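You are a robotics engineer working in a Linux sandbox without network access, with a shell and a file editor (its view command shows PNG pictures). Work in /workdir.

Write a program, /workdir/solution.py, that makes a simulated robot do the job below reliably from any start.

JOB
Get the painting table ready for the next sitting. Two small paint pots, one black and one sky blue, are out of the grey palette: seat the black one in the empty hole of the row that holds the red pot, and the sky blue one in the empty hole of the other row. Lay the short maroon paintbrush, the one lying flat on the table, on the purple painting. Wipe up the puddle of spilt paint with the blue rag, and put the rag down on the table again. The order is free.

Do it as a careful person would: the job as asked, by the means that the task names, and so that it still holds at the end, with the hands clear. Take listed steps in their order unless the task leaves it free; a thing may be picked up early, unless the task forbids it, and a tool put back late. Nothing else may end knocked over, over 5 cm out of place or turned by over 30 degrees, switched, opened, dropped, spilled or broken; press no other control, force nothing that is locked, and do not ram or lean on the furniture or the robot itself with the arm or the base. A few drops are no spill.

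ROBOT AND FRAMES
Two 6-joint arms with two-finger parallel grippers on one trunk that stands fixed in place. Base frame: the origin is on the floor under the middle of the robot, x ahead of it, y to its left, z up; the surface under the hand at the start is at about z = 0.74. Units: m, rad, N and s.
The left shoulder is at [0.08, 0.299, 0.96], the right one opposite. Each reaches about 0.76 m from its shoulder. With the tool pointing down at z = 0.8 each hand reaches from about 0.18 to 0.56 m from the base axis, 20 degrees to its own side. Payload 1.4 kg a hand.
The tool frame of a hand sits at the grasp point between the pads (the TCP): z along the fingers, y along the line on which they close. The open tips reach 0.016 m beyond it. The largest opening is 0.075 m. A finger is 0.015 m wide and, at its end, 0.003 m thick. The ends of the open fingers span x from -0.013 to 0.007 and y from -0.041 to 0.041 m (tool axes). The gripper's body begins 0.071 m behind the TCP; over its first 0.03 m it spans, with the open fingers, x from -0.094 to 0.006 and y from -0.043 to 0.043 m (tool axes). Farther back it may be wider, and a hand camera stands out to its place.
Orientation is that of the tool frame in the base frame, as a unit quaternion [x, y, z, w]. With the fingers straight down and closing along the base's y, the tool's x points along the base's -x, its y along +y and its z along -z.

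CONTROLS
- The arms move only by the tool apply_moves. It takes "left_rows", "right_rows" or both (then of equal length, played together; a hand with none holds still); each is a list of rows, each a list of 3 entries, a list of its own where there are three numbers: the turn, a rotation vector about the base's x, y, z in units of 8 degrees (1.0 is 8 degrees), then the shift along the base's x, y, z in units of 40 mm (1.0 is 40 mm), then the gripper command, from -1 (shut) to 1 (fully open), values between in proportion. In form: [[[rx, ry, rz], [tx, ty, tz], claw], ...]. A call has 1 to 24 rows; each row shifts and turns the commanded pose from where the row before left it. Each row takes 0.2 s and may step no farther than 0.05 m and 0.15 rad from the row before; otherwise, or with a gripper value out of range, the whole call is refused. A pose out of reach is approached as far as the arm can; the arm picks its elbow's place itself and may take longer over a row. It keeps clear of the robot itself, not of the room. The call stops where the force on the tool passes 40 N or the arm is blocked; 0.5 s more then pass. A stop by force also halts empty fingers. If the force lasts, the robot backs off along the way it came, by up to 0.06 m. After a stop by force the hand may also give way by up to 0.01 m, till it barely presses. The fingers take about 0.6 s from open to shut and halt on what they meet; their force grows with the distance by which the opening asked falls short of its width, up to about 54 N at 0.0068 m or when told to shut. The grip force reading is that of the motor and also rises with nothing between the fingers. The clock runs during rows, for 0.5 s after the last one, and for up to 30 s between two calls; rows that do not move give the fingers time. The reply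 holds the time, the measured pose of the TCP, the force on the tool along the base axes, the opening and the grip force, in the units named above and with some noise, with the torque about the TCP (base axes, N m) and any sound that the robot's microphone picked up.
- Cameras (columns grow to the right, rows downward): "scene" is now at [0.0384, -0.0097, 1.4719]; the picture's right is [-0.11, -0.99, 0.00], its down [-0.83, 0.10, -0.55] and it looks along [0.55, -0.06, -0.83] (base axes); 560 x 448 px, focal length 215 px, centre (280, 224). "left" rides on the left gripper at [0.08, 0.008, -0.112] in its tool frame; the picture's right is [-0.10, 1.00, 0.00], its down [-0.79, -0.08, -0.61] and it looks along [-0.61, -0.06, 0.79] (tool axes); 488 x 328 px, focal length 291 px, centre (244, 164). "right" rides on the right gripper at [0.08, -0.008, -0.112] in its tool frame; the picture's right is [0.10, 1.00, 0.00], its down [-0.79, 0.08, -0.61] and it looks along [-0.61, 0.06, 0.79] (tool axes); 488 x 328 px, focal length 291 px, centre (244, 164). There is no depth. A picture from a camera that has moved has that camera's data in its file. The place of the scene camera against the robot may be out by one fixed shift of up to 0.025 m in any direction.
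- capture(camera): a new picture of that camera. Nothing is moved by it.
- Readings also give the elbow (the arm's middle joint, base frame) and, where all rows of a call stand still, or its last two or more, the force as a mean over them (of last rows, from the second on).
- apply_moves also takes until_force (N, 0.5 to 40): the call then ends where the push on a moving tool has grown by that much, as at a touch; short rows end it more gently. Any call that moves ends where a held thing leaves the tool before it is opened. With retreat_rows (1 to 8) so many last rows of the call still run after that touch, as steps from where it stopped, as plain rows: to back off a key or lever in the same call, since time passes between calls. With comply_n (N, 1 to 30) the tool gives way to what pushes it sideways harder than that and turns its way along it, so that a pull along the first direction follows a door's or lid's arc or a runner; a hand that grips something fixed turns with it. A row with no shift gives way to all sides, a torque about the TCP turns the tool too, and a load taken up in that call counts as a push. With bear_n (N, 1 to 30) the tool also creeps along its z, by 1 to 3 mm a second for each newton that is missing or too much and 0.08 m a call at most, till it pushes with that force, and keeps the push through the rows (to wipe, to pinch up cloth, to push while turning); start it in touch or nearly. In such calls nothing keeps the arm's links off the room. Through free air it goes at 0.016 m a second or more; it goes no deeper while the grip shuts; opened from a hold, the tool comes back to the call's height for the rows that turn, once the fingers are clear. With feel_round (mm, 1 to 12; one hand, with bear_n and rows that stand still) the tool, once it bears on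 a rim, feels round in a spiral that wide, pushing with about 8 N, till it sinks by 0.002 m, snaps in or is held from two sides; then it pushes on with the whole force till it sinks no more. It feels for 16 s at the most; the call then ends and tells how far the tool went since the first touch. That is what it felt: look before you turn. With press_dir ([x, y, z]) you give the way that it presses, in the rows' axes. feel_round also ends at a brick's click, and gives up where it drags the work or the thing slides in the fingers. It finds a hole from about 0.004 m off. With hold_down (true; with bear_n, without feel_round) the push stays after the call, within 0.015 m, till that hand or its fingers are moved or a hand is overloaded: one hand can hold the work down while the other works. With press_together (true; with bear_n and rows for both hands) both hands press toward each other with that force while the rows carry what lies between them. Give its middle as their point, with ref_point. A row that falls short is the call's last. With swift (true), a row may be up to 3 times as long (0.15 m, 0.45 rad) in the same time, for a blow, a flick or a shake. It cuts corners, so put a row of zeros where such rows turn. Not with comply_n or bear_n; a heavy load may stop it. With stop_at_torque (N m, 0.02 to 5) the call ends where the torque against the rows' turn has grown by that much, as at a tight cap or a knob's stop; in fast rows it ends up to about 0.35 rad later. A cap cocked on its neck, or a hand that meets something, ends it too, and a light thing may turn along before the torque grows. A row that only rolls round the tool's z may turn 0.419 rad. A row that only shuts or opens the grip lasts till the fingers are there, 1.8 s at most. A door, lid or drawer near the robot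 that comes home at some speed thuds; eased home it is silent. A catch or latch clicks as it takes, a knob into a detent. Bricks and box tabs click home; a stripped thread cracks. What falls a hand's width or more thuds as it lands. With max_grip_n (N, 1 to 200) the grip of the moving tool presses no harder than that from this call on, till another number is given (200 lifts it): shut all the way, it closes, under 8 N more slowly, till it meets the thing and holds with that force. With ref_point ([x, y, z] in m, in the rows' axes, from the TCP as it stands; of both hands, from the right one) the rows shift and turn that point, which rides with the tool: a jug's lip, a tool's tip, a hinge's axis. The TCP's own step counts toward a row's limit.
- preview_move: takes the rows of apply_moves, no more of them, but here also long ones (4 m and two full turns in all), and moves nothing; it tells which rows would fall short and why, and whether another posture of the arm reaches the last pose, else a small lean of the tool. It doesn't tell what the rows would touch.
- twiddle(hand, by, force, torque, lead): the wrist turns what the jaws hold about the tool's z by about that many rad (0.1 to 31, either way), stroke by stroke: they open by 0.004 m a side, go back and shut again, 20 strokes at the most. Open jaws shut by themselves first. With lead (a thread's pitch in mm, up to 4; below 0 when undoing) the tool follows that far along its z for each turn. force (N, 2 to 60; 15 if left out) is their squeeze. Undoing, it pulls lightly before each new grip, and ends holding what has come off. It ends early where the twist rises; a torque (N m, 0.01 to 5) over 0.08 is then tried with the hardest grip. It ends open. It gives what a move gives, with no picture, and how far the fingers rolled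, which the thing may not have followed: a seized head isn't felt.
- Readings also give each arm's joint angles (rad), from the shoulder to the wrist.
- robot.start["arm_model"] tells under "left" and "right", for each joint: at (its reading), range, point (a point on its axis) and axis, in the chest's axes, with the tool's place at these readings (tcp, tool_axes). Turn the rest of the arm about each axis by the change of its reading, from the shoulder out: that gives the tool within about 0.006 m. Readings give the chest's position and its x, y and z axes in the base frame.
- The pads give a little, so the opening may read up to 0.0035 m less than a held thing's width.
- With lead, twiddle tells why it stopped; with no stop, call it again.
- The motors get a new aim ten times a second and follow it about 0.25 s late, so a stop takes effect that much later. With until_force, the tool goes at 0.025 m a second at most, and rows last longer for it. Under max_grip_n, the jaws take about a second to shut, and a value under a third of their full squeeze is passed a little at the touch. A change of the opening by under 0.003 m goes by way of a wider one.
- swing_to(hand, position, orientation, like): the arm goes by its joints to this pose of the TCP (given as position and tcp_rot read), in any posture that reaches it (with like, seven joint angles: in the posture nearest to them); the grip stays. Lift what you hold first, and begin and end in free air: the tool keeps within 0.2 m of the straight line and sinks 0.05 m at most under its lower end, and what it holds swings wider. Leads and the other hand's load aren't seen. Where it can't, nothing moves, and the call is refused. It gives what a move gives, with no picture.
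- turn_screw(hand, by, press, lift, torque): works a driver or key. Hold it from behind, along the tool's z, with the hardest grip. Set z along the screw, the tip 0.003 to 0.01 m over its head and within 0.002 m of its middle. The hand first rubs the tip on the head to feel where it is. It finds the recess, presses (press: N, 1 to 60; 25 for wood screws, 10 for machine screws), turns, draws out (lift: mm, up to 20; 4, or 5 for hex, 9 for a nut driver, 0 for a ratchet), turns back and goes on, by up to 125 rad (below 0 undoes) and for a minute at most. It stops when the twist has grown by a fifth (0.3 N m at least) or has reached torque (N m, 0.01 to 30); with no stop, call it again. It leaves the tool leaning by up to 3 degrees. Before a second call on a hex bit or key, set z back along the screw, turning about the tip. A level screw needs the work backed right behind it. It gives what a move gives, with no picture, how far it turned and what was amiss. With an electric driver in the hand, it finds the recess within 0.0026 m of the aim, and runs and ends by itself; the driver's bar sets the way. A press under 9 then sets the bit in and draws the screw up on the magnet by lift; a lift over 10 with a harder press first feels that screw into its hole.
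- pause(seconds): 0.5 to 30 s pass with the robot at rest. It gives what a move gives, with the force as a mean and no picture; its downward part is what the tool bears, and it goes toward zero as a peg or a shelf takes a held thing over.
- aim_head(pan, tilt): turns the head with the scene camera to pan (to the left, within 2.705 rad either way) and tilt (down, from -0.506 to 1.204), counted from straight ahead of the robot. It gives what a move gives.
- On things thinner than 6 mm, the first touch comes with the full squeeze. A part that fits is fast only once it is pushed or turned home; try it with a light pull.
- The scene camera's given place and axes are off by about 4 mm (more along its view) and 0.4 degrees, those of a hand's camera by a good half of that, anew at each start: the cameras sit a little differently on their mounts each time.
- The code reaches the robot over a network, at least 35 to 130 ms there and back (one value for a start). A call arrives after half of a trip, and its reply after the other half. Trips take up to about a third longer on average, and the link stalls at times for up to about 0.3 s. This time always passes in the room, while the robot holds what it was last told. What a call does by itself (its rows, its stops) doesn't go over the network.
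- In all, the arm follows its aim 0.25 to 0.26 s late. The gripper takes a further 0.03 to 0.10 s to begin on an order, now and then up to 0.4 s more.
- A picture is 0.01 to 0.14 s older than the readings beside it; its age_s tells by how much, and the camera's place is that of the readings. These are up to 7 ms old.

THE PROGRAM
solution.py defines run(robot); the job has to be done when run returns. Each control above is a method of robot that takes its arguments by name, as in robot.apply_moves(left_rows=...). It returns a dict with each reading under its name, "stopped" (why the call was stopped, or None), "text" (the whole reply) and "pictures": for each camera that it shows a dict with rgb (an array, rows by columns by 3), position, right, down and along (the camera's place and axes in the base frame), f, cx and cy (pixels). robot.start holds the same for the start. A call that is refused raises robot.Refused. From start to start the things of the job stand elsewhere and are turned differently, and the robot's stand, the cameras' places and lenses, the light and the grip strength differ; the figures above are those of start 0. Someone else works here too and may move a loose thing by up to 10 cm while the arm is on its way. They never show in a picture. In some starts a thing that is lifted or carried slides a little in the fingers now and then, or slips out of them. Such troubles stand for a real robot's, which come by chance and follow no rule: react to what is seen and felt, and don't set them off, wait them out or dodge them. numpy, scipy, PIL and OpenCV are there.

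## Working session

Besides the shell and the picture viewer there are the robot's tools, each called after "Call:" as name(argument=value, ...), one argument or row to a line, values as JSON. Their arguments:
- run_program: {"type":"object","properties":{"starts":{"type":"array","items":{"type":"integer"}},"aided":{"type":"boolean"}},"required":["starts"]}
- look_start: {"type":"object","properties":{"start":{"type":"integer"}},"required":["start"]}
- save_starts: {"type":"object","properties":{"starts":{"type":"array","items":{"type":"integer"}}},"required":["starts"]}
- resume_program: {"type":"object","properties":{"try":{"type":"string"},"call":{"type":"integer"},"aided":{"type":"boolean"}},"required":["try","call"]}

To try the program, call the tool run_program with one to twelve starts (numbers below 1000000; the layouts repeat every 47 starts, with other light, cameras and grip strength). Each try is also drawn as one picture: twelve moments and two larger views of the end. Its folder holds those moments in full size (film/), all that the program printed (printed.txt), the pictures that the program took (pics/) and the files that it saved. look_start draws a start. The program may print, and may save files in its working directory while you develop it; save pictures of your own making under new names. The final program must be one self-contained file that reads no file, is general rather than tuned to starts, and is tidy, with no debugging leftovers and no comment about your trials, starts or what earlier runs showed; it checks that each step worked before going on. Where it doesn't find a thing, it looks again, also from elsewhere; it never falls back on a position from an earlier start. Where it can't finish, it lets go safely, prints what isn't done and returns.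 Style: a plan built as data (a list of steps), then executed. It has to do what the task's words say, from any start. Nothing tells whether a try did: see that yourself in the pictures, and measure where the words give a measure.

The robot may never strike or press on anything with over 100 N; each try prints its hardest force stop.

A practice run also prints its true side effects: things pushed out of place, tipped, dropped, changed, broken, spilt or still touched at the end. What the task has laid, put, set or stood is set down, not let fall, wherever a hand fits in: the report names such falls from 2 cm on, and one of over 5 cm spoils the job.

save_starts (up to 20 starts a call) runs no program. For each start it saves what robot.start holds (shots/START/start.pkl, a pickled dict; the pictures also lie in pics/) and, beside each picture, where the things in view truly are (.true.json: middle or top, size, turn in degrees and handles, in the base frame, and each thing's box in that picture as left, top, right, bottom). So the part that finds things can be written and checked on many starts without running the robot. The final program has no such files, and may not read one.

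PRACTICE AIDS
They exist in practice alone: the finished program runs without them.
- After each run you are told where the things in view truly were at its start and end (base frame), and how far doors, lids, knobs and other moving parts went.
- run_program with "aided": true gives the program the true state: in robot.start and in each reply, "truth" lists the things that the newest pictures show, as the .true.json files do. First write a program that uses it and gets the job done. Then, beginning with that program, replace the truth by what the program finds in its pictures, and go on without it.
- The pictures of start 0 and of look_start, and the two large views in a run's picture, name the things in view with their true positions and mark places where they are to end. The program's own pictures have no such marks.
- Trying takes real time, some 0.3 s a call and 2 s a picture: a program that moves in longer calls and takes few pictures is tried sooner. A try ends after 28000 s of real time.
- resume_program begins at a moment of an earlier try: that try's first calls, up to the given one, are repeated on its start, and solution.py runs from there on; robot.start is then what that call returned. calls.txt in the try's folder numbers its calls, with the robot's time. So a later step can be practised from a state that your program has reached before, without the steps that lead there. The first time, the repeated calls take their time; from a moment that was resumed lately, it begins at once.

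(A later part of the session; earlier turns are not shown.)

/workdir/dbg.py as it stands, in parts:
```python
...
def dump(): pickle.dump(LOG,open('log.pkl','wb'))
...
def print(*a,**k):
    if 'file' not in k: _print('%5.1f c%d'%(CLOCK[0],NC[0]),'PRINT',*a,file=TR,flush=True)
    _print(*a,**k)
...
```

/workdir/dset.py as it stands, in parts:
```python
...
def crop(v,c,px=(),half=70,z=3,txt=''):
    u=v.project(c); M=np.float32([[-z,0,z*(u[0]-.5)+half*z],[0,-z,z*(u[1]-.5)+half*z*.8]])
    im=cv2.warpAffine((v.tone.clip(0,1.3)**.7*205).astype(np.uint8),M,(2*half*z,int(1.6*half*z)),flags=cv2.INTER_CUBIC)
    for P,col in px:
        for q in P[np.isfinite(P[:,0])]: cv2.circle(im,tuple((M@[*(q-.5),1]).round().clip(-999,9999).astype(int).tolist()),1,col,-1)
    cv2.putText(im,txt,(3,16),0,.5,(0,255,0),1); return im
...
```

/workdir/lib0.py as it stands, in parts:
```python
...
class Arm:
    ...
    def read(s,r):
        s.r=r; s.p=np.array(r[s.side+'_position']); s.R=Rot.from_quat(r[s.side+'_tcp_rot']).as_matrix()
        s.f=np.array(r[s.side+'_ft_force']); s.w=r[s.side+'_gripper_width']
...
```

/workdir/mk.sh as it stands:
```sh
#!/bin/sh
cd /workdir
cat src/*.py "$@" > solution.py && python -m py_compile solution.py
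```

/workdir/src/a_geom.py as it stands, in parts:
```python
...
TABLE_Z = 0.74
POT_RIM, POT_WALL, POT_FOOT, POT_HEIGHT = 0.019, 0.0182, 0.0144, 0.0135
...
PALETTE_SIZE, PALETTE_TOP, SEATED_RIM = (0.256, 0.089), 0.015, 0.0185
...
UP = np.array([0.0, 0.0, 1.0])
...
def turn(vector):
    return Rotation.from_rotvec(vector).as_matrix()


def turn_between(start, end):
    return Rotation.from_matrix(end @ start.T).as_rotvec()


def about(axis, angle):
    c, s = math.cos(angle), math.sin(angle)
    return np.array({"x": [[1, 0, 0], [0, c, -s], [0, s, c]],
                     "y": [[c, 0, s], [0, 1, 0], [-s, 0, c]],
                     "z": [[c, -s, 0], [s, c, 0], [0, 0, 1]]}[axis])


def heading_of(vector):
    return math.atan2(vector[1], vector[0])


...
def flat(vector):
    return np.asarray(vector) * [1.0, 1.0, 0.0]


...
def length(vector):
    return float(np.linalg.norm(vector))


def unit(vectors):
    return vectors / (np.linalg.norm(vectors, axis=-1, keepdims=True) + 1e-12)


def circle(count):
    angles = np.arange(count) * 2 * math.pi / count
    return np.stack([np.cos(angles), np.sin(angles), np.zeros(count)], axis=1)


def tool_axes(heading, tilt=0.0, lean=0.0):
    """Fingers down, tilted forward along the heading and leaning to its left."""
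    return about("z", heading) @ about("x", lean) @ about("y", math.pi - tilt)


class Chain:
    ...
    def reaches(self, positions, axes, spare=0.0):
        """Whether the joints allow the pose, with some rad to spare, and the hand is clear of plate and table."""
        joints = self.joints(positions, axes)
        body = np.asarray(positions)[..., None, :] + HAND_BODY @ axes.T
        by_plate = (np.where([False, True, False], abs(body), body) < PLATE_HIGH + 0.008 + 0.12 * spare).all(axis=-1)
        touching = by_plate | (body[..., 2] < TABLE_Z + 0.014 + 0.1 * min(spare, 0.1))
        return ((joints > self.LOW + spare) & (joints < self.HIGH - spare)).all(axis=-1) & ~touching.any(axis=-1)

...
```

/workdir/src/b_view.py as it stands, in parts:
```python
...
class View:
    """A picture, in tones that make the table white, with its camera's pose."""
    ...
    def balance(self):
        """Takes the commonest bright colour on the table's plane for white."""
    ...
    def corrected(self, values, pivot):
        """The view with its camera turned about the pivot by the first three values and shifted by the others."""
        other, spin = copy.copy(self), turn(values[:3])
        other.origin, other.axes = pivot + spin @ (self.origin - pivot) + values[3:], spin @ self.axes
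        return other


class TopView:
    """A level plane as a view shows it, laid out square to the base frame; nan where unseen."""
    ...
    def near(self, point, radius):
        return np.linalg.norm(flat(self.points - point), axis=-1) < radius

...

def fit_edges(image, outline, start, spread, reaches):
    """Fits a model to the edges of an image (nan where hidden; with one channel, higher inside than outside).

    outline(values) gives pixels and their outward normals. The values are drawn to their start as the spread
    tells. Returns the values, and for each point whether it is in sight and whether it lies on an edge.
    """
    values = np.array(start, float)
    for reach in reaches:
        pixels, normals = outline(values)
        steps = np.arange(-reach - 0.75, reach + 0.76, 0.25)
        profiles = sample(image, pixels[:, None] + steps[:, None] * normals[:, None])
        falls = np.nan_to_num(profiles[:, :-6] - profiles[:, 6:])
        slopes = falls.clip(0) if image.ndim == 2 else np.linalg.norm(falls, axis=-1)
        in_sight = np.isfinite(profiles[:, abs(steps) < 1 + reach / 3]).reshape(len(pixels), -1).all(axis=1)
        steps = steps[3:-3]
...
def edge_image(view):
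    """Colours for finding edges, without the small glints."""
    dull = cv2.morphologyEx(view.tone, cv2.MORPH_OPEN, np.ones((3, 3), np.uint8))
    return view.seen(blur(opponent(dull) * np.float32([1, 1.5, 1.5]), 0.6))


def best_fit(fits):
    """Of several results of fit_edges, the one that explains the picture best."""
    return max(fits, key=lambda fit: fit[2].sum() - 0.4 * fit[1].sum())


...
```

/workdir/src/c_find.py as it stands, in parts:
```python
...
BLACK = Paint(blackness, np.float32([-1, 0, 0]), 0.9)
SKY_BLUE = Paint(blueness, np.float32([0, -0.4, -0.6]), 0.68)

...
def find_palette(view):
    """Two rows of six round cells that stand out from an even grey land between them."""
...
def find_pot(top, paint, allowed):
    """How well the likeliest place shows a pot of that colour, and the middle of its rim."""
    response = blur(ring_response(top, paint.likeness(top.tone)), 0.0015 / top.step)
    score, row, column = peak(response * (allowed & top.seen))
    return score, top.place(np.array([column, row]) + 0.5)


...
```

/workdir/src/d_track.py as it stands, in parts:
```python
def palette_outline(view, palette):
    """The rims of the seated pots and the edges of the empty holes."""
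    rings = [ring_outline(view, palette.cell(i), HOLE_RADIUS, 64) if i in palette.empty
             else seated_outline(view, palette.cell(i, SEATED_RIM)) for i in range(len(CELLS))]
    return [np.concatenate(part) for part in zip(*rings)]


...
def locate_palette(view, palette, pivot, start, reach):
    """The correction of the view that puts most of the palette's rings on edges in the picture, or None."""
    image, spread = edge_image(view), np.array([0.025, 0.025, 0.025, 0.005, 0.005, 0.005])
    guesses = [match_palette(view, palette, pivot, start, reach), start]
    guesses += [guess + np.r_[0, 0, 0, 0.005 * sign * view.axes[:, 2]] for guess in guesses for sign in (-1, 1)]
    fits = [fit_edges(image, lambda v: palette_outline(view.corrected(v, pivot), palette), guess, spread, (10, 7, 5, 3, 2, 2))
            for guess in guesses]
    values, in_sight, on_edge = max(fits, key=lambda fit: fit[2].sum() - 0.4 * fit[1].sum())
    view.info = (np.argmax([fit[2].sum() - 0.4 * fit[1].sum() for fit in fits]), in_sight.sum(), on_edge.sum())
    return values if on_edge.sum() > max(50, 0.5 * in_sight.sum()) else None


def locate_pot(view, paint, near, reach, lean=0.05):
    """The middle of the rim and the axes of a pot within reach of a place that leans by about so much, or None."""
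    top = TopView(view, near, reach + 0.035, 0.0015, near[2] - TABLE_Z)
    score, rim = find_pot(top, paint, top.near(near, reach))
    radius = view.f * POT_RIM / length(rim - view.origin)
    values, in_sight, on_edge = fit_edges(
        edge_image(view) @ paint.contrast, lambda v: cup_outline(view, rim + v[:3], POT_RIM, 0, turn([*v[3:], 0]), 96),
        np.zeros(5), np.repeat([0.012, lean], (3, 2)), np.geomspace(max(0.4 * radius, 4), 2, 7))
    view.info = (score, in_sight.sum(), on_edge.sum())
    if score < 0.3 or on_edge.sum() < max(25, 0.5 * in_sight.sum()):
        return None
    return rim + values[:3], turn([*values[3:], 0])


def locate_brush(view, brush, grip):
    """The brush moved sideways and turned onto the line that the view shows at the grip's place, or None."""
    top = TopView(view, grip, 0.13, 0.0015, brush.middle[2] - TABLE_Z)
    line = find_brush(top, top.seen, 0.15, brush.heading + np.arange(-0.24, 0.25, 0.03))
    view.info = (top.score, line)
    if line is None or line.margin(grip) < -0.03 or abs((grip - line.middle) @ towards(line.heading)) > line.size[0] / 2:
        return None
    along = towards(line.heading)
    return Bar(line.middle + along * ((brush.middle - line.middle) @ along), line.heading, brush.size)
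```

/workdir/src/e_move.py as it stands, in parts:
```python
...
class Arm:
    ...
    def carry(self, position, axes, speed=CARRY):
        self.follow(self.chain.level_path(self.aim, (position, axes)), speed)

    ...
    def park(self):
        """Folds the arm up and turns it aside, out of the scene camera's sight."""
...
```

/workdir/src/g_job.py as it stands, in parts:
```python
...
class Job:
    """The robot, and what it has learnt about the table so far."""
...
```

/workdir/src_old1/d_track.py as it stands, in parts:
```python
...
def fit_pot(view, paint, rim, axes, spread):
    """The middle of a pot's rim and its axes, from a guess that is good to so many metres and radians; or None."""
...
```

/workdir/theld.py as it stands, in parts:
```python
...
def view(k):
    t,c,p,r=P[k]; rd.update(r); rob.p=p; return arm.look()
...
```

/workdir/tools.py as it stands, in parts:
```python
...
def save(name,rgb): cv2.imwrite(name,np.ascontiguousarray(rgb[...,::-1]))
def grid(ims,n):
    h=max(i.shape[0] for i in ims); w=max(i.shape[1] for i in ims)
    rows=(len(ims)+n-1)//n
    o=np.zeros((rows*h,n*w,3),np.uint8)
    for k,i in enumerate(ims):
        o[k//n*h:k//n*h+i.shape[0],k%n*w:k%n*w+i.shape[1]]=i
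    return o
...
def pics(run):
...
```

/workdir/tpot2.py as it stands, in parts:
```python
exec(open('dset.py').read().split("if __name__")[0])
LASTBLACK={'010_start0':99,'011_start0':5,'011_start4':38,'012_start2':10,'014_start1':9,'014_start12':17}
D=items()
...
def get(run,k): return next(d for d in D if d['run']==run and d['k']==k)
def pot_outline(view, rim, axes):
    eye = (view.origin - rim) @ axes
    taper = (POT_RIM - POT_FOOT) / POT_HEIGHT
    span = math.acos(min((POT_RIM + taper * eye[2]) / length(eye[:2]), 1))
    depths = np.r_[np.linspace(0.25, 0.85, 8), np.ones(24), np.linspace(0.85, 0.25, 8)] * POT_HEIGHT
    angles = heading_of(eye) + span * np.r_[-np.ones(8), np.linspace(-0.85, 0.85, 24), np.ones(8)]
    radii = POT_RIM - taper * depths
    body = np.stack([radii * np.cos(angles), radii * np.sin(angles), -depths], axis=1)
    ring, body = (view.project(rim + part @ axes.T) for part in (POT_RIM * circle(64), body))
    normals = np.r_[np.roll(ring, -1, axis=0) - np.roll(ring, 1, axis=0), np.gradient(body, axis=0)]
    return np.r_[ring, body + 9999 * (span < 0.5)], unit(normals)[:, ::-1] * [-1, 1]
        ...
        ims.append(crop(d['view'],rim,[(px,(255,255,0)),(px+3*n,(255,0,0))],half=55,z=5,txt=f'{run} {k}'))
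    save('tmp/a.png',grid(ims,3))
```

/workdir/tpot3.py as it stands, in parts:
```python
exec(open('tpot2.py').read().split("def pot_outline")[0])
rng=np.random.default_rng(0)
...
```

```bash
cd /workdir && python - <<'E'
def sub(f,a,b):
    s=open(f).read(); assert s.count(a)==1,(f,a,s.count(a)); open(f,'w').write(s.replace(a,b))
sub('src/c_find.py','np.float32([0, -0.4, -0.6])','np.float32([-0.4, -0.4, -0.6])')
s=open('src/d_track.py').read()
i,j=s.index('def locate_pot'),s.index('def locate_brush')
s=s[:i]+'''def fit_pot(view, paint, guesses, spread, floor=-math.inf):
    """The middle of the rim and the axes of the pot that fits best, from guesses of its rim and lean; or None."""
    image, radius = edge_image(view) @ paint.contrast, view.f * POT_RIM / length(guesses[0][:3] - view.origin)
    values, in_sight, on_edge = best_fit(
        fit_edges(image, lambda v: pot_outline(view, v[:3], turn([*v[3:], 0]), floor), guess, np.repeat(spread, (3, 2)),
                  np.geomspace(max(0.3 * radius, 4), 2, 7)) for guess in guesses)
    view.info = (in_sight.sum(), on_edge.sum())
    return (values[:3], turn([*values[3:], 0])) if on_edge.sum() > max(25, 0.45 * in_sight.sum()) else None


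def locate_pot(view, paint, near, reach):
    """The middle of the rim and the axes of a pot that stands within reach of a place, or None."""
    top = TopView(view, near, reach + 0.035, 0.0015, near[2] - TABLE_Z)
    _, rim = find_pot(top, paint, top.near(near, reach))
    rims = [near] + [rim + step * unit(flat(rim - view.origin)) for step in (-0.01, 0, 0.01, 0.02)]
    return fit_pot(view, paint, [np.r_[rim, 0, 0] for rim in rims], (0.01, 0.05))


'''+s[j:]
s=s.replace('''    fits = [fit_edges(image, lambda v: palette_outline(view.corrected(v, pivot), palette), guess, spread, (10, 7, 5, 3, 2, 2))
            for guess in guesses]
    values, in_sight, on_edge = max(fits, key=lambda fit: fit[2].sum() - 0.4 * fit[1].sum())
    view.info = (np.argmax([fit[2].sum() - 0.4 * fit[1].sum() for fit in fits]), in_sight.sum(), on_edge.sum())
''','''    values, in_sight, on_edge = best_fit(
        fit_edges(image, lambda v: palette_outline(view.corrected(v, pivot), palette), guess, spread, (10, 7, 5, 3, 2, 2))
        for guess in guesses)
    view.info = (in_sight.sum(), on_edge.sum())
''')
open('src/d_track.py','w').write(s)
E
cat > theld2.py <<'E'
exec(open('tpot2.py').read().split("def pot_outline")[0])
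def see(view,pose,rim0,axes0,image,wide):
    position,hand=pose
    def moved(v): return rim0+[v[0],0,v[1]], about('y',v[2])@axes0
    def outline(v):
        r,a=moved(v); return pot_outline(view,position+hand@r,hand@a)
    st=[np.array([x,z,0]) for x,z in ((0,0),(-.004,0),(.004,0),(0,-.004),(0,.004))]
    fits=[fit_edges(image,outline,s,np.array([.002,.002,.05]),(8,6,4,3,2,2)) for s in st]
    x,s,on=best_fit(fits)
    return (*moved(x),s,on,outline(x)[0])
ims=[]
prev=None
for d in D:
    v=d['view']; position,hand=d['pose']
    if d['kind']=='table':
        ref=d['near'] if not (d['run']=='014_start12' and d['k'] in(3,4,8,9)) else np.array([.5055,.007,.747]); prev=(d,ref); continue
    if d['kind']!='held': continue
    if prev:
        p,ref=prev; rim,ax=locate_pot(p['view'],p['paint'],ref,.012); rim0=(rim-p['pose'][0])@p['pose'][1]*[1,0,1]; ax0=p['pose'][1].T@ax; prev=None; n=0
        print('---',d['run'],'BK' if d['paint'] is BLACK else 'bl',rim0*1e3,'%.1f'%np.degrees(math.atan2(-ax0[0,2],-ax0[2,2])))
    n+=1
    if n>6: continue
    print('%3d'%d['k'],end=' ')
    for mode in (0,1):
        E=edge_image(v); r,a,s,on,px=see(v,d['pose'],rim0,ax0,E if mode==0 else E@d['paint'].contrast,True)
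        print('|',r[[0,2]]*1e3,'%5.1f'%np.degrees(math.atan2(-a[0,2],-a[2,2])),'foot',(r-POT_HEIGHT*a[:,2])[[0,2]]*1e3,'%d/%d'%(on.sum(),s.sum()),end=' ')
        if mode==0 and n in (1,4): ims.append(crop(v,position+hand@r-.004*UP,[(px[on],(255,255,0)),(px[~on&s],(255,0,0))],half=55,z=3,txt=f"{d['run']} {d['k']}"))
    print()
save('tmp/a.png',grid(ims,5))
E
python theld2.py
```

```text
--- 010_start0 BK [1.2 0.  3.7] 14.3
  7 | [0.2 3.2]  14.4 foot [ 3.6 16.2] 59/59 | [0.6 2.6]  14.7 foot [ 4.  15.6] 58/58 
  8 | [0.8 3. ]  13.1 foot [ 3.9 16.1] 42/60 | [-0.1  4.4]  12.6 foot [ 2.8 17.6] 36/60 
  9 | [1.1 0.5]  15.1 foot [ 4.6 13.6] 42/57 | [ 1.8 -0.1]  14.7 foot [ 5.2 13. ] 20/58 
 10 | [1.3 0.1]  15.2 foot [ 4.8 13.1] 30/55 | [ 1.6 -0. ]  14.8 foot [ 5. 13.] 19/55 
 11 | [0.  2.4]  14.4 foot [ 3.4 15.4] 39/57 | [-0.1  2.6]  13.8 foot [ 3.1 15.7] 24/57 
 12 | [1.4 0.5]  14.6 foot [ 4.8 13.6] 45/57 | [0.3 2.7]  13.5 foot [ 3.5 15.9] 21/57 
--- 010_start0 BK [0.4 0.  2.5] 14.2
 24 | [-0.   1.2]  15.0 foot [ 3.5 14.2] 52/54 | [-0.7  2.4]  14.6 foot [ 2.7 15.5] 52/56 
 25 | [-1.2  5. ]  13.2 foot [ 1.9 18.2] 44/58 | [-1.2  4.9]  13.3 foot [ 1.9 18.1] 36/59 
 26 | [-0.  3.]  13.9 foot [ 3.2 16.1] 50/58 | [-3.   4.8]  17.7 foot [ 1.1 17.7] 30/57 
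 27 | [-0.9  4.6]  13.5 foot [ 2.3 17.8] 48/59 | [-1.7  5.7]  13.2 foot [ 1.4 18.9] 29/59 
 28 | [-1.2  5.4]  13.3 foot [ 1.9 18.6] 46/60 | [0.3 2.8]  14.4 foot [ 3.7 15.9] 27/59 
 29 | [0.9 1.5]  14.5 foot [ 4.3 14.6] 46/57 | [-1.7  5.6]  13.0 foot [ 1.4 18.7] 29/58 
--- 011_start0 bl [ 0.8 -0.   7.9] 9.4
 11 | [2.8 7.7]   9.5 foot [ 5. 21.] 69/74 | [1.7 9.6]   8.4 foot [ 3.7 22.9] 61/74 
 12 | [2.7 8. ]   9.4 foot [ 4.9 21.3] 63/75 | [2.4 8.3]   8.9 foot [ 4.5 21.7] 44/75 
--- 011_start0 bl [-0.2  0.   6.1] 10.4
 19 | [-0.8  5.1]   9.5 foot [ 1.4 18.5] 56/61 | [-1.   5.4]   9.4 foot [ 1.3 18.7] 53/61 
 20 | [-0.5  5. ]   8.9 foot [ 1.6 18.4] 49/62 | [-2.   7.1]   8.2 foot [-0.1 20.4] 36/63 
--- 011_start4 BK [-2.9 -0.   7.6] 42.6
  9 | [-4.5  9.5]  41.1 foot [ 4.4 19.7] 56/61 | [-4.4  9.4]  41.1 foot [ 4.5 19.6] 51/60 
 10 | [-4.7  8.8]  40.8 foot [ 4.1 19. ] 49/62 | [-4.7  8.7]  41.0 foot [ 4.1 18.9] 43/62 
 11 | [-3.3  8.1]  41.4 foot [ 5.7 18.2] 47/60 | [-4.5 10.1]  41.0 foot [ 4.3 20.3] 44/61 
 12 | [-5.  10.3]  40.5 foot [ 3.8 20.6] 46/61 | [-5.2 10.7]  40.8 foot [ 3.6 21. ] 39/62 
 13 | [-4.6  8.9]  40.6 foot [ 4.2 19.1] 42/59 | [-2.   4.4]  43.1 foot [ 7.2 14.2] 28/58 
 14 | [-5.2  9.9]  40.7 foot [ 3.6 20.1] 42/62 | [-5.   9.4]  41.3 foot [ 3.9 19.5] 31/61 
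--- 011_start4 BK [-2.3 -0.   9.5] 42.4
 30 | [-0.5 10.9]  41.5 foot [ 8.4 21.1] 64/68 | [-0.5 11. ]  41.5 foot [ 8.4 21.1] 61/67 
 31 | [-1.5 11.1]  40.7 foot [ 7.3 21.4] 54/66 | [-1.3 10.7]  41.1 foot [ 7.5 20.9] 42/65 
 32 | [-3.2 13.4]  40.8 foot [ 5.6 23.6] 57/66 | [-3. 13.]  41.0 foot [ 5.9 23.2] 43/66 
 33 | [-3.3 13.8]  40.5 foot [ 5.5 24.1] 50/65 | [-3.  13.2]  41.0 foot [ 5.9 23.4] 38/65 
 34 | [0.4 6.8]  44.6 foot [ 9.8 16.4] 42/62 | [0.5 6.5]  44.0 foot [ 9.8 16.2] 33/61 
 35 | [-3.1 13.9]  40.7 foot [ 5.7 24.1] 52/66 | [0.5 6.9]  43.5 foot [ 9.8 16.7] 40/61 
--- 011_start4 bl [ 2.8 -0.   9. ] 30.2
 44 | [3.5 9.3]  30.7 foot [10.4 20.9] 66/74 | [3.6 9.3]  30.4 foot [10.5 20.9] 63/74 
 45 | [4.8 7.4]  31.8 foot [11.9 18.8] 56/72 | [ 2. 13.]  28.5 foot [ 8.5 24.8] 43/77 
 46 | [5.1 6.2]  31.4 foot [12.1 17.8] 55/72 | [3.6 8.9]  29.8 foot [10.4 20.6] 51/72 
 47 | [4.6 8.3]  30.0 foot [11.4 20. ] 61/74 | [4.3 8.6]  30.6 foot [11.2 20.2] 43/72 
 48 | [4.8 7.5]  31.2 foot [11.8 19.1] 63/72 | [5.1 7.9]  29.3 foot [11.7 19.7] 36/75 
 49 | [3.7 8.5]  29.2 foot [10.3 20.3] 58/72 | [2.  9.2]  31.6 foot [ 9.1 20.7] 30/70 
--- 011_start4 bl [ 1.9 -0.   7.4] 29.9
 65 | [3.3 7.6]  30.2 foot [10.1 19.2] 64/70 | [3.6 7.1]  30.4 foot [10.4 18.8] 61/70 
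 66 | [3.6 6.9]  30.4 foot [10.4 18.5] 57/69 | [3.  8.1]  29.4 foot [ 9.6 19.8] 47/70 
 67 | [4.  6.1]  30.8 foot [10.9 17.7] 62/69 | [2.7 8.8]  29.1 foot [ 9.3 20.5] 55/71 
 68 | [4.5 5.8]  31.0 foot [11.5 17.4] 64/71 | [ 1.6 10.9]  28.8 foot [ 8.1 22.7] 42/72 
 69 | [4.6 6.3]  31.4 foot [11.6 17.8] 62/70 | [ 2.2 10.5]  29.3 foot [ 8.8 22.3] 45/72 
 70 | [3.3 8.1]  30.1 foot [10.1 19.7] 62/71 | [ 0.7 10.9]  32.1 foot [ 7.8 22.3] 31/70 
--- 012_start2 BK [1.7 0.  8.5] 8.4
  6 | [0.7 8.1]   7.9 foot [ 2.6 21.4] 70/75 | [0.6 8.4]   7.7 foot [ 2.4 21.8] 69/76 
  7 | [1.7 7.4]   8.1 foot [ 3.6 20.8] 71/76 | [1.5 7.7]   7.9 foot [ 3.4 21.1] 47/77 
  8 | [1.2 7.7]   8.0 foot [ 3.1 21.1] 68/77 | [-0.1  9.8]   6.6 foot [ 1.4 23.2] 48/78 
  9 | [2.5 6. ]   9.1 foot [ 4.6 19.3] 69/76 | [0.4 9.4]   7.0 foot [ 2.  22.8] 45/78 
--- 012_start2 bl [ 1.6 -0.   7.3] 6.7
 15 | [0.1 5.3]   6.8 foot [ 1.7 18.7] 63/66 | [-0.8  6.6]   5.9 foot [ 0.6 20. ] 52/68 
 16 | [0.4 5.2]   6.6 foot [ 1.9 18.6] 60/67 | [0.1 5.6]   6.3 foot [ 1.6 19. ] 40/68 
 17 | [0.1 5.5]   6.4 foot [ 1.6 18.9] 57/67 | [1.8 2.8]   8.2 foot [ 3.7 16.1] 37/64 
 18 | [0.5 4.9]   6.9 foot [ 2.1 18.3] 56/66 | [2.  2.5]   8.4 foot [ 4.  15.8] 35/64 
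 19 | [0.6 5. ]   6.0 foot [ 2.  18.4] 62/67 | [-0.1  6. ]   5.5 foot [ 1.2 19.4] 35/68 
--- 014_start1 bl [-0.1 -0.   9.1] 3.6
 14 | [-3.9  9.2]   2.3 foot [-3.4 22.7] 59/67 | [-4.2  9.6]   2.2 foot [-3.6 23.1] 39/67 
 15 | [-3.4  6.6]   3.4 foot [-2.6 20. ] 62/64 | [-4.2  7.9]   2.9 foot [-3.5 21.3] 39/65 
 16 | [-2.   5.8]   3.8 foot [-1.1 19.3] 62/64 | [-2.4  6.7]   3.5 foot [-1.6 20.2] 39/65 
 17 | [-2.6  5.3]   3.8 foot [-1.6 18.7] 57/63 | [-1.7  4.4]   4.7 foot [-0.6 17.8] 38/62 
 18 | [-3.2  7.1]   2.7 foot [-2.5 20.6] 62/65 | [-2.8  6.3]   3.0 foot [-2.1 19.8] 38/65 
--- 014_start1 bl [ 2.1 -0.   5.3] 3.0
 24 | [-0.5  3.8]   2.8 foot [ 0.2 17.3] 63/64 | [-0.3  3.5]   2.8 foot [ 0.4 16.9] 43/64 
 25 | [-0.4  3.7]   2.9 foot [ 0.3 17.2] 46/64 | [ 2. -0.]   3.7 foot [ 2.9 13.5] 16/62 
 26 | [-1.1  4.2]   3.2 foot [-0.4 17.7] 44/63 | [-2.1  5.2]   2.2 foot [-1.6 18.7] 21/64 
 27 | [-0.5  3.7]   2.7 foot [ 0.2 17.2] 35/64 | [2.1 0.1]   2.9 foot [ 2.8 13.6] 22/63 
--- 014_start1 bl [ 0.9 -0.   7.3] 4.1
 33 | [-0.1  5.5]   3.5 foot [ 0.7 19. ] 64/66 | [-0.9  6.8]   2.8 foot [-0.3 20.3] 48/69 
 34 | [0.7 3. ]   3.9 foot [ 1.6 16.5] 53/66 | [-2.3  7.4]   2.2 foot [-1.8 20.9] 35/68 
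 35 | [-1.4  6. ]   2.7 foot [-0.8 19.5] 40/67 | [-3.   7.6]   3.6 foot [-2.2 21.1] 34/65 
 36 | [-0.4  5.6]   3.1 foot [ 0.3 19.1] 43/68 | [-2.6  8.1]   2.2 foot [-2.  21.6] 34/68 
 37 | [-1.5  6.3]   3.0 foot [-0.7 19.8] 47/67 | [-2.6  7.6]   2.0 foot [-2.1 21.1] 34/67 
--- 014_start12 BK [ 9.9  0.  -6.7] 46.8
 10 | [10.7 -6.9]  46.5 foot [20.5  2.4] 45/56 | [10.7 -6.9]  46.5 foot [20.5  2.4] 45/56 
 11 | [ 9.2 -5.2]  46.5 foot [19.   4.1] 45/55 | [ 8.7 -4.4]  46.4 foot [18.5  4.9] 42/55 
 12 | [ 8.3 -3.3]  47.1 foot [18.2  5.9] 45/56 | [ 8.2 -3.2]  46.9 foot [18.1  6. ] 41/55 
 13 | [ 9.5 -5.5]  46.5 foot [19.3  3.7] 39/54 | [ 9.5 -5.5]  46.5 foot [19.3  3.8] 39/55 
 14 | [ 8.7 -3.9]  46.7 foot [18.5  5.3] 43/55 | [ 8.8 -4.2]  46.3 foot [18.5  5.1] 39/55 
--- 014_start12 bl [1.7 0.  9.3] 32.3
 22 | [3.1 7.7]  34.1 foot [10.6 18.9] 65/65 | [3.3 7.4]  33.9 foot [10.8 18.6] 59/65 
 23 | [3.2 6.6]  33.9 foot [10.7 17.8] 57/64 | [3.4 6.3]  33.7 foot [10.9 17.6] 48/64 
 24 | [4.3 4.7]  34.5 foot [11.9 15.8] 48/62 | [2. 9.]  32.3 foot [ 9.2 20.4] 40/67 
 25 | [1.8 9.6]  33.3 foot [ 9.2 20.9] 51/66 | [1.8 9.9]  32.5 foot [ 9.1 21.3] 42/65 
 26 | [3.  7.6]  33.9 foot [10.5 18.8] 49/64 | [ 0.5 12.3]  31.7 foot [ 7.6 23.8] 40/67 
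```

```bash
cd /workdir && python - <<'E'
def sub(f,a,b):
    s=open(f).read(); assert s.count(a)==1,(f,a,s.count(a)); open(f,'w').write(s.replace(a,b))
sub('src/b_view.py','def fit_edges(image, outline, start, spread, reaches):','def fit_edges(image, outline, start, spread, reaches, guess=None):')
sub('src/b_view.py','''    outline(values) gives pixels and their outward normals. The values are drawn to their start as the spread
    tells. Returns the values, and for each point whether it is in sight and whether it lies on an edge.
    """
    values = np.array(start, float)''','''    outline(values) gives pixels and their outward normals. The search begins at the guess, or else at the start,
    to which the values are drawn as the spread tells. Returns the values, and for each point whether it is in
    sight and whether it lies on an edge.
    """
    values = np.array(start if guess is None else guess, float)''')
s=open('theld2.py').read()
s=s.replace("fit_edges(image,outline,s,np.array([.002,.002,.05]),(8,6,4,3,2,2)) for s in st]","fit_edges(image,outline,np.zeros(3),np.array([wide,wide,.04]),(8,6,4,3,2,2),s) for s in st]")
s=s.replace("((0,0),(-.004,0),(.004,0),(0,-.004),(0,.004))","((0,0),(-.003,-.002),(.003,.002))")
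s=s.replace("r,a,s,on,px=see(v,d['pose'],rim0,ax0,E if mode==0 else E@d['paint'].contrast,True)","r,a,s,on,px=see(v,d['pose'],*st[mode],E,(.0015,.0008)[mode]); st[mode]=(r,a) if on.sum()>.6*s.sum() else st[mode]")
s=s.replace("prev=None; n=0","prev=None; n=0; st=[(rim0,ax0)]*2").replace("mode==0 and n","mode==1 and n")
open('theld2.py','w').write(s)
E
python theld2.py
```

```text
--- 010_start0 BK [1.2 0.  3.7] 14.3
  7 | [0.3 3.1]  14.4 foot [ 3.7 16.2] 59/59 | [0.3 3.2]  14.4 foot [ 3.6 16.3] 58/59 
  8 | [0.8 3. ]  13.2 foot [ 3.8 16.2] 43/60 | [0.6 3.3]  13.1 foot [ 3.7 16.4] 44/60 
  9 | [0.1 2.6]  13.4 foot [ 3.3 15.8] 44/58 | [0. 3.]  13.3 foot [ 3.1 16.1] 43/58 
 10 | [0.3 2.3]  13.6 foot [ 3.5 15.4] 29/57 | [0.  2.8]  13.5 foot [ 3.2 16. ] 29/57 
 11 | [0.1 2.4]  13.8 foot [ 3.3 15.5] 39/57 | [-0.1  2.8]  13.7 foot [ 3.1 16. ] 37/57 
 12 | [0.5 2.5]  13.6 foot [ 3.7 15.6] 45/57 | [0.2 3. ]  13.6 foot [ 3.4 16.1] 44/57 
--- 010_start0 BK [0.4 0.  2.5] 14.2
 24 | [-0.6  2.3]  14.6 foot [ 2.8 15.3] 53/56 | [-0.5  2.1]  14.6 foot [ 2.9 15.2] 52/56 
 25 | [-0.3  3.3]  14.1 foot [ 3.  16.4] 41/57 | [0.1 2.7]  14.5 foot [ 3.4 15.8] 39/57 
 26 | [-0.2  3.2]  13.8 foot [ 3.1 16.3] 51/58 | [0.  2.8]  14.0 foot [ 3.3 15.9] 48/58 
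 27 | [-0.3  3.6]  13.9 foot [ 2.9 16.7] 46/58 | [-0.  3.]  14.0 foot [ 3.3 16.1] 45/58 
 28 | [-0.7  4.3]  13.7 foot [ 2.6 17.4] 45/58 | [-0.1  3.3]  14.0 foot [ 3.1 16.4] 42/58 
 29 | [-0.5  4. ]  13.5 foot [ 2.7 17.2] 46/57 | [-0.1  3.4]  13.8 foot [ 3.1 16.5] 48/57 
--- 011_start0 bl [ 0.8 -0.   7.9] 9.4
 11 | [2.6 8. ]   9.4 foot [ 4.9 21.3] 69/74 | [2.4 8.4]   9.2 foot [ 4.5 21.7] 70/74 
 12 | [2.8 7.8]   9.4 foot [ 5.  21.1] 64/75 | [2.6 8.2]   9.2 foot [ 4.7 21.5] 65/75 
--- 011_start0 bl [-0.2  0.   6.1] 10.4
 19 | [-0.9  5.2]   9.4 foot [ 1.3 18.5] 56/61 | [-1.   5.4]   9.4 foot [ 1.2 18.8] 56/61 
 20 | [-0.5  5. ]   8.8 foot [ 1.5 18.4] 49/62 | [-0.7  5.4]   8.7 foot [ 1.3 18.8] 49/62 
--- 011_start4 BK [-2.9 -0.   7.6] 42.6
  9 | [-3.4  7.8]  41.5 foot [ 5.5 17.9] 51/59 | [-3.2  7.5]  41.5 foot [ 5.7 17.6] 50/59 
 10 | [-4.5  8.4]  40.9 foot [ 4.3 18.6] 51/62 | [-3.9  7.4]  41.1 foot [ 5.  17.6] 46/59 
 11 | [-3.8  8.7]  40.9 foot [ 5.1 18.9] 48/60 | [-3.2  7.8]  40.8 foot [ 5.6 18. ] 45/60 
 12 | [-4.4  9.4]  40.6 foot [ 4.4 19.6] 42/61 | [-3.5  7.9]  40.7 foot [ 5.3 18.2] 41/60 
 13 | [-5.3 10. ]  40.4 foot [ 3.5 20.3] 44/62 | [-4.1  7.9]  40.4 foot [ 4.7 18.2] 44/58 
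 14 | [-5.6 10.5]  40.5 foot [ 3.2 20.7] 43/62 | [-4.1  8.1]  40.4 foot [ 4.6 18.4] 43/61 
--- 011_start4 BK [-2.3 -0.   9.5] 42.4
 30 | [-0.5 10.9]  41.4 foot [ 8.5 21. ] 63/67 | [-0.4 10.7]  41.5 foot [ 8.6 20.8] 63/67 
 31 | [-1.5 11.1]  40.7 foot [ 7.3 21.4] 53/65 | [-1.2 10.6]  40.8 foot [ 7.6 20.8] 53/65 
 32 | [-2.1 11.7]  40.9 foot [ 6.7 21.9] 55/65 | [-1.4 10.6]  41.0 foot [ 7.4 20.8] 51/65 
 33 | [-2.5 12.4]  40.9 foot [ 6.4 22.6] 52/65 | [-1.5 10.8]  41.2 foot [ 7.4 21. ] 48/65 
 34 | [-2.7 12.3]  41.7 foot [ 6.3 22.4] 38/65 | [-1.8 10.7]  42.3 foot [ 7.3 20.7] 36/65 
 35 | [-2.6 13.1]  40.6 foot [ 6.2 23.3] 53/66 | [-1.4 11.1]  40.7 foot [ 7.4 21.3] 54/65 
--- 011_start4 bl [ 2.8 -0.   9. ] 30.2
 44 | [3.7 9.1]  30.9 foot [10.6 20.6] 66/73 | [3.6 9.2]  30.8 foot [10.5 20.8] 66/73 
 45 | [4.3 8.2]  31.5 foot [11.3 19.7] 57/72 | [3.9 9. ]  31.1 foot [10.9 20.5] 55/72 
 46 | [4.6 7.1]  31.0 foot [11.5 18.7] 55/72 | [3.8 8.4]  30.5 foot [10.7 20.1] 55/72 
 47 | [5.1 7.6]  30.2 foot [11.9 19.2] 58/73 | [4.3 8.8]  29.8 foot [11.  20.5] 61/74 
 48 | [5.2 6.9]  31.3 foot [12.2 18.4] 64/72 | [4.4 8.4]  30.7 foot [11.3 20. ] 63/73 
 49 | [4.3 7.3]  29.5 foot [11. 19.] 57/72 | [3.9 8.1]  29.4 foot [10.5 19.8] 59/72 
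--- 011_start4 bl [ 1.9 -0.   7.4] 29.9
 65 | [3.2 7.7]  30.2 foot [10.  19.4] 65/70 | [3.1 7.9]  30.2 foot [ 9.9 19.5] 64/70 
 66 | [3.6 6.9]  30.4 foot [10.4 18.6] 56/69 | [3.2 7.6]  30.2 foot [10.  19.2] 56/70 
 67 | [3.8 6.5]  30.9 foot [10.7 18.1] 60/70 | [3.3 7.4]  30.5 foot [10.2 19. ] 56/70 
 68 | [4.4 6. ]  30.9 foot [11.3 17.6] 66/71 | [3.8 7.2]  30.6 foot [10.7 18.8] 66/71 
 69 | [4.6 6.1]  31.4 foot [11.7 17.7] 66/70 | [4.1 7.1]  31.0 foot [11.1 18.7] 65/71 
 70 | [4.1 6.7]  30.6 foot [11.  18.3] 61/71 | [3.9 7.1]  30.5 foot [10.7 18.8] 61/71 
--- 012_start2 BK [1.7 0.  8.5] 8.4
  6 | [1.  7.6]   8.2 foot [ 2.9 21. ] 70/75 | [0.9 7.8]   8.1 foot [ 2.8 21.2] 69/75 
  7 | [1.9 7.1]   8.3 foot [ 3.9 20.5] 72/76 | [1.6 7.6]   8.1 foot [ 3.5 21. ] 71/76 
  8 | [1.5 7.2]   8.3 foot [ 3.5 20.5] 65/75 | [1.5 7.3]   8.2 foot [ 3.4 20.7] 67/77 
  9 | [2.1 6.6]   8.8 foot [ 4.2 20. ] 69/76 | [1.9 7. ]   8.5 foot [ 3.9 20.4] 69/76 
--- 012_start2 bl [ 1.6 -0.   7.3] 6.7
 15 | [-0.   5.4]   6.7 foot [ 1.6 18.8] 62/66 | [-0.2  5.8]   6.4 foot [ 1.3 19.2] 63/67 
 16 | [0.4 5.2]   6.6 foot [ 1.9 18.6] 59/67 | [0.1 5.7]   6.2 foot [ 1.5 19.1] 60/68 
 17 | [0.8 4.3]   7.2 foot [ 2.4 17.7] 60/65 | [0.2 5.4]   6.5 foot [ 1.7 18.8] 57/66 
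 18 | [0.9 3.8]   8.2 foot [ 2.9 17.1] 55/64 | [0.2 5.2]   6.6 foot [ 1.8 18.7] 55/66 
 19 | [1.  3.7]   8.0 foot [ 2.9 17.1] 57/64 | [0.5 5.1]   5.9 foot [ 1.9 18.5] 62/67 
--- 014_start1 bl [-0.1 -0.   9.1] 3.6
 14 | [-3.3  8.2]   2.7 foot [-2.7 21.7] 57/66 | [-3.   7.7]   2.8 foot [-2.3 21.2] 55/66 
 15 | [-3.7  7.1]   3.3 foot [-2.9 20.6] 63/65 | [-3.7  7.1]   3.4 foot [-2.9 20.5] 63/65 
 16 | [-2.8  7.1]   3.5 foot [-2.  20.6] 60/65 | [-2.9  7.3]   3.5 foot [-2.1 20.8] 62/65 
 17 | [-3.3  6.5]   3.2 foot [-2.5 19.9] 58/64 | [-3.5  6.9]   3.1 foot [-2.7 20.3] 57/65 
 18 | [-2.8  6.4]   2.9 foot [-2.1 19.9] 64/65 | [-3.   6.8]   2.6 foot [-2.4 20.3] 64/65 
--- 014_start1 bl [ 2.1 -0.   5.3] 3.0
 24 | [-0.2  3.5]   3.0 foot [ 0.5 17. ] 63/64 | [-0.3  3.7]   2.9 foot [ 0.4 17.1] 63/64 
 25 | [0.  2.8]   3.2 foot [ 0.8 16.3] 45/63 | [-0.2  3.4]   2.6 foot [ 0.4 16.9] 46/64 
 26 | [-0.1  2.2]   3.4 foot [ 0.7 15.7] 42/62 | [-0.4  3.1]   2.7 foot [ 0.2 16.5] 41/63 
 27 | [0.2 2.1]   3.3 foot [ 1.  15.6] 32/63 | [-0.3  3. ]   2.7 foot [ 0.4 16.5] 32/63 
--- 014_start1 bl [ 0.9 -0.   7.3] 4.1
 33 | [-0.2  5.7]   3.4 foot [ 0.6 19.1] 65/68 | [-0.4  6. ]   3.2 foot [ 0.3 19.5] 65/68 
 34 | [-0.6  5.2]   2.9 foot [ 0.1 18.6] 48/68 | [-0.9  5.7]   2.4 foot [-0.3 19.2] 46/69 
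 35 | [-1.   5.4]   2.9 foot [-0.3 18.9] 41/67 | [-1.1  5.7]   2.6 foot [-0.5 19.2] 42/67 
 36 | [-0.4  5.5]   3.0 foot [ 0.3 19. ] 41/68 | [-0.7  5.9]   2.9 foot [ 0.  19.4] 42/68 
 37 | [-1.3  5.8]   3.2 foot [-0.5 19.3] 45/66 | [-1.2  5.7]   3.1 foot [-0.4 19.2] 45/66 
--- 014_start12 BK [ 9.9  0.  -6.7] 46.8
 10 | [10.6 -6.9]  46.5 foot [20.4  2.4] 45/56 | [10.4 -6.6]  46.4 foot [20.2  2.8] 45/56 
 11 | [ 9.7 -6.2]  46.8 foot [19.6  3.1] 43/54 | [10.  -6.6]  47.0 foot [19.9  2.7] 43/54 
 12 | [ 9.4 -5.7]  46.5 foot [19.2  3.6] 44/54 | [ 9.8 -6.4]  46.7 foot [19.7  2.9] 44/54 
 13 | [ 9.3 -5.2]  46.4 foot [19.1  4.1] 44/55 | [ 9.8 -6.2]  46.8 foot [19.7  3.1] 38/54 
 14 | [ 9.2 -5.1]  46.4 foot [19.   4.2] 42/55 | [ 9.7 -6. ]  46.5 foot [19.5  3.3] 38/55 
--- 014_start12 bl [1.7 0.  9.3] 32.3
 22 | [2.7 8.3]  33.8 foot [10.2 19.5] 65/65 | [2.3 9. ]  33.4 foot [ 9.8 20.3] 61/66 
 23 | [3.2 6.5]  34.0 foot [10.7 17.7] 55/64 | [2.2 8.7]  32.5 foot [ 9.4 20. ] 49/66 
 24 | [3.9 5.4]  34.5 foot [11.6 16.6] 49/62 | [2.2 8.4]  33.3 foot [ 9.6 19.6] 41/66 
 25 | [3.7 6.2]  34.7 foot [11.4 17.3] 45/63 | [2.4 8.5]  33.7 foot [ 9.9 19.8] 51/64 
 26 | [3.6 6.7]  34.2 foot [11.2 17.9] 48/64 | [2.4 8.7]  33.6 foot [ 9.9 19.9] 47/65 
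```

```bash
cd /workdir && python - <<'E'
def sub(f,a,b):
    s=open(f).read(); assert s.count(a)==1,(f,a,s.count(a)); open(f,'w').write(s.replace(a,b))
sub('src/d_track.py','def locate_brush','''def locate_pot_at_hole(view, paint, seat):
    """The same for a pot that has been let go in a hole: seated, or else leaning in from the hole's edge."""
    askew = [np.r_[seat + 0.0045 * side + 0.0055 * UP, 0.27 * np.cross(side, UP)[:2]] for side in circle(6)]
    return fit_pot(view, paint, [np.r_[seat, 0, 0]] + askew, (0.002, 0.08), TABLE_Z + PALETTE_TOP)


def locate_brush''')
sub('src/d_track.py','on_edge.sum() > max(50, 0.5 * in_sight.sum())','on_edge.sum() > max(50 if reach > 0.01 else 15, 0.5 * in_sight.sum())')
E
cat > thole.py <<'E'
exec(open('tpot2.py').read().split("def pot_outline")[0])
ims=[]
for run,k,scene,shift,cell,empty in (('014_start12',15,5,(9,-5.7,8.1),1,(0,)),('014_start12',17,16,(9,-5.7,8.1),1,(0,)),('014_start12',27,18,(9,-5.7,8.1),0,(1,)),('012_start2',10,2,(11.8,-2.7,8.8),1,(0,)),('012_start2',20,11,(11.8,-2.7,8.8),0,()),('011_start4',38,23,(1.3,-8.4,0),1,(0,)),('011_start4',72,39,(1.3,-8.4,0),0,())):
    d=get(run,k); v=d['view']; P=pics('runs/'+run); sv=View(P[scene][2]); sv.balance(); sv.origin+=np.array(shift)/1e3; pal=find_palette(sv); pal.empty=empty
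    f=locate_palette(v,pal,d['pose'][0],np.zeros(6),.06); vc=v.corrected(f,d['pose'][0]); seat=pal.cell(cell,SEATED_RIM)
    r=locate_pot_at_hole(vc,d['paint'],seat); print(run,k,vc.info,None if r is None else ((r[0]-seat)*1e3,np.degrees(r[1][:2,2])))
    px=pot_outline(vc,*(r or (seat,np.eye(3))),TABLE_Z+PALETTE_TOP)[0]
    ims.append(crop(vc,seat,[(px,(255,255,0) if r else (255,0,0))],half=55,z=4,txt=f"{run} {k}"))
save('tmp/a.png',grid(ims,4))
E
python thole.py
```

```text
014_start12 15 (np.int64(104), np.int64(53)) (array([-6.1,  0.7,  3. ]), array([22.7, -0.1]))
014_start12 17 (np.int64(104), np.int64(46)) None
014_start12 27 (np.int64(104), np.int64(87)) (array([-1.7, -0.1, -0.4]), array([-2.5,  0. ]))
012_start2 10 (np.int64(104), np.int64(93)) (array([-0.5, -0.2,  0.3]), array([0.2, 0.9]))
012_start2 20 (np.int64(104), np.int64(90)) (array([-0.1, -0.2, -0.2]), array([0.1, 1.2]))
011_start4 38 (np.int64(104), np.int64(71)) (array([-0.8,  0.4, -1. ]), array([-3.5, -0.8]))
011_start4 72 (np.int64(104), np.int64(95)) (array([-0.8, -0.3, -0.9]), array([-2.8, -1.3]))
```

View /workdir/tmp/a.png

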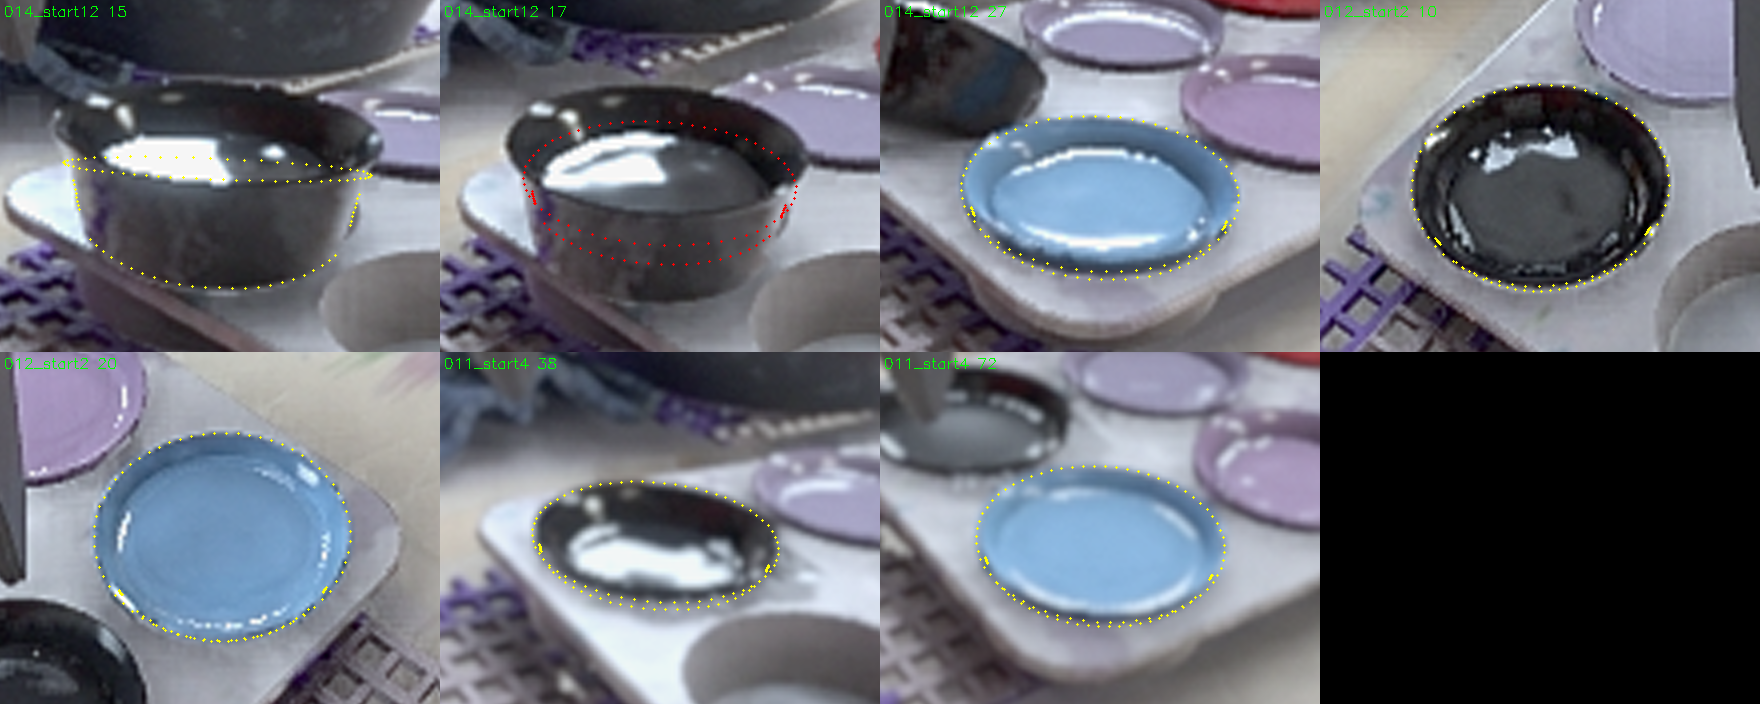

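```bash
cd /workdir && cat > e6.py <<'E'

import pickle
def run(robot):
    job=Job(robot); arm=job.arms[0]; job.arms[1].park(); rng=np.random.default_rng(1); out=[]
    arm.carry(np.array([.36,.3,.88]),tool_axes(0.0))
    def row(a,b): return [(turn_between(a[1],b[1])/math.radians(8)).tolist(),((b[0]-a[0])/.04).tolist(),0.55]
    while len(out)<700:
        p=np.array([rng.uniform(.16,.30),rng.uniform(-.05,.6),rng.choice([.76,.76,.80,.83])]); h=heading_of(p-arm.chain.base)+rng.uniform(-1.6,1.6); t=rng.uniform(-.45,.75); l=rng.choice([0,0,0,.25,-.25])
        R=tool_axes(h,t,l)
        if not arm.chain.reaches(p,R,0.0): continue
        if arm.chain.reaches(p-[.045,0,0],R,0.1): continue
        a=(np.array([.36,p[1]*.7+.09,.83]),R); b=(p+[.05,0,0],R)
        r=robot.preview_move(left_rows=[row(arm.aim,a),row(a,b),row(b,(p,R))])
        out.append((p,h,t,l,r['text']))
        if len(out)%100==0: pickle.dump(out,open('out.pkl','wb'))
    for o in out[:3]: print(o)
E
python - <<'E'
import re
def sub(f,a,b):
    s=open(f).read(); assert s.count(a)==1,(f,a,s.count(a)); open(f,'w').write(s.replace(a,b))
sub('/workdir/src/d_track.py','''    askew = [np.r_[seat + 0.0045 * side + 0.0055 * UP, 0.27 * np.cross(side, UP)[:2]] for side in circle(6)]''','''    askew = [np.r_[seat + 0.0055 * side + 0.007 * UP, lean * np.cross(side, UP)[:2]] for side in circle(6) for lean in (0, 0.25)]''')
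E
python thole.py; ./mk.sh e6.py
```

```text
014_start12 15 (np.int64(104), np.int64(51)) (array([-6.3,  0.2,  8.1]), array([-1.5,  2.1]))
014_start12 17 (np.int64(104), np.int64(55)) (array([-5.2,  1.8,  6.8]), array([-3. , -0.6]))
014_start12 27 (np.int64(104), np.int64(87)) (array([-1.7, -0.1, -0.4]), array([-2.5,  0. ]))
012_start2 10 (np.int64(104), np.int64(91)) (array([-0.2,  0. , -0.2]), array([-0.1,  0.1]))
012_start2 20 (np.int64(104), np.int64(92)) (array([-0.5,  0.3,  0.7]), array([0.5, 0.9]))
011_start4 38 (np.int64(104), np.int64(71)) (array([-0.8,  0.4, -1. ]), array([-3.5, -0.8]))
011_start4 72 (np.int64(104), np.int64(95)) (array([-0.8, -0.3, -0.9]), array([-2.8, -1.3]))
```

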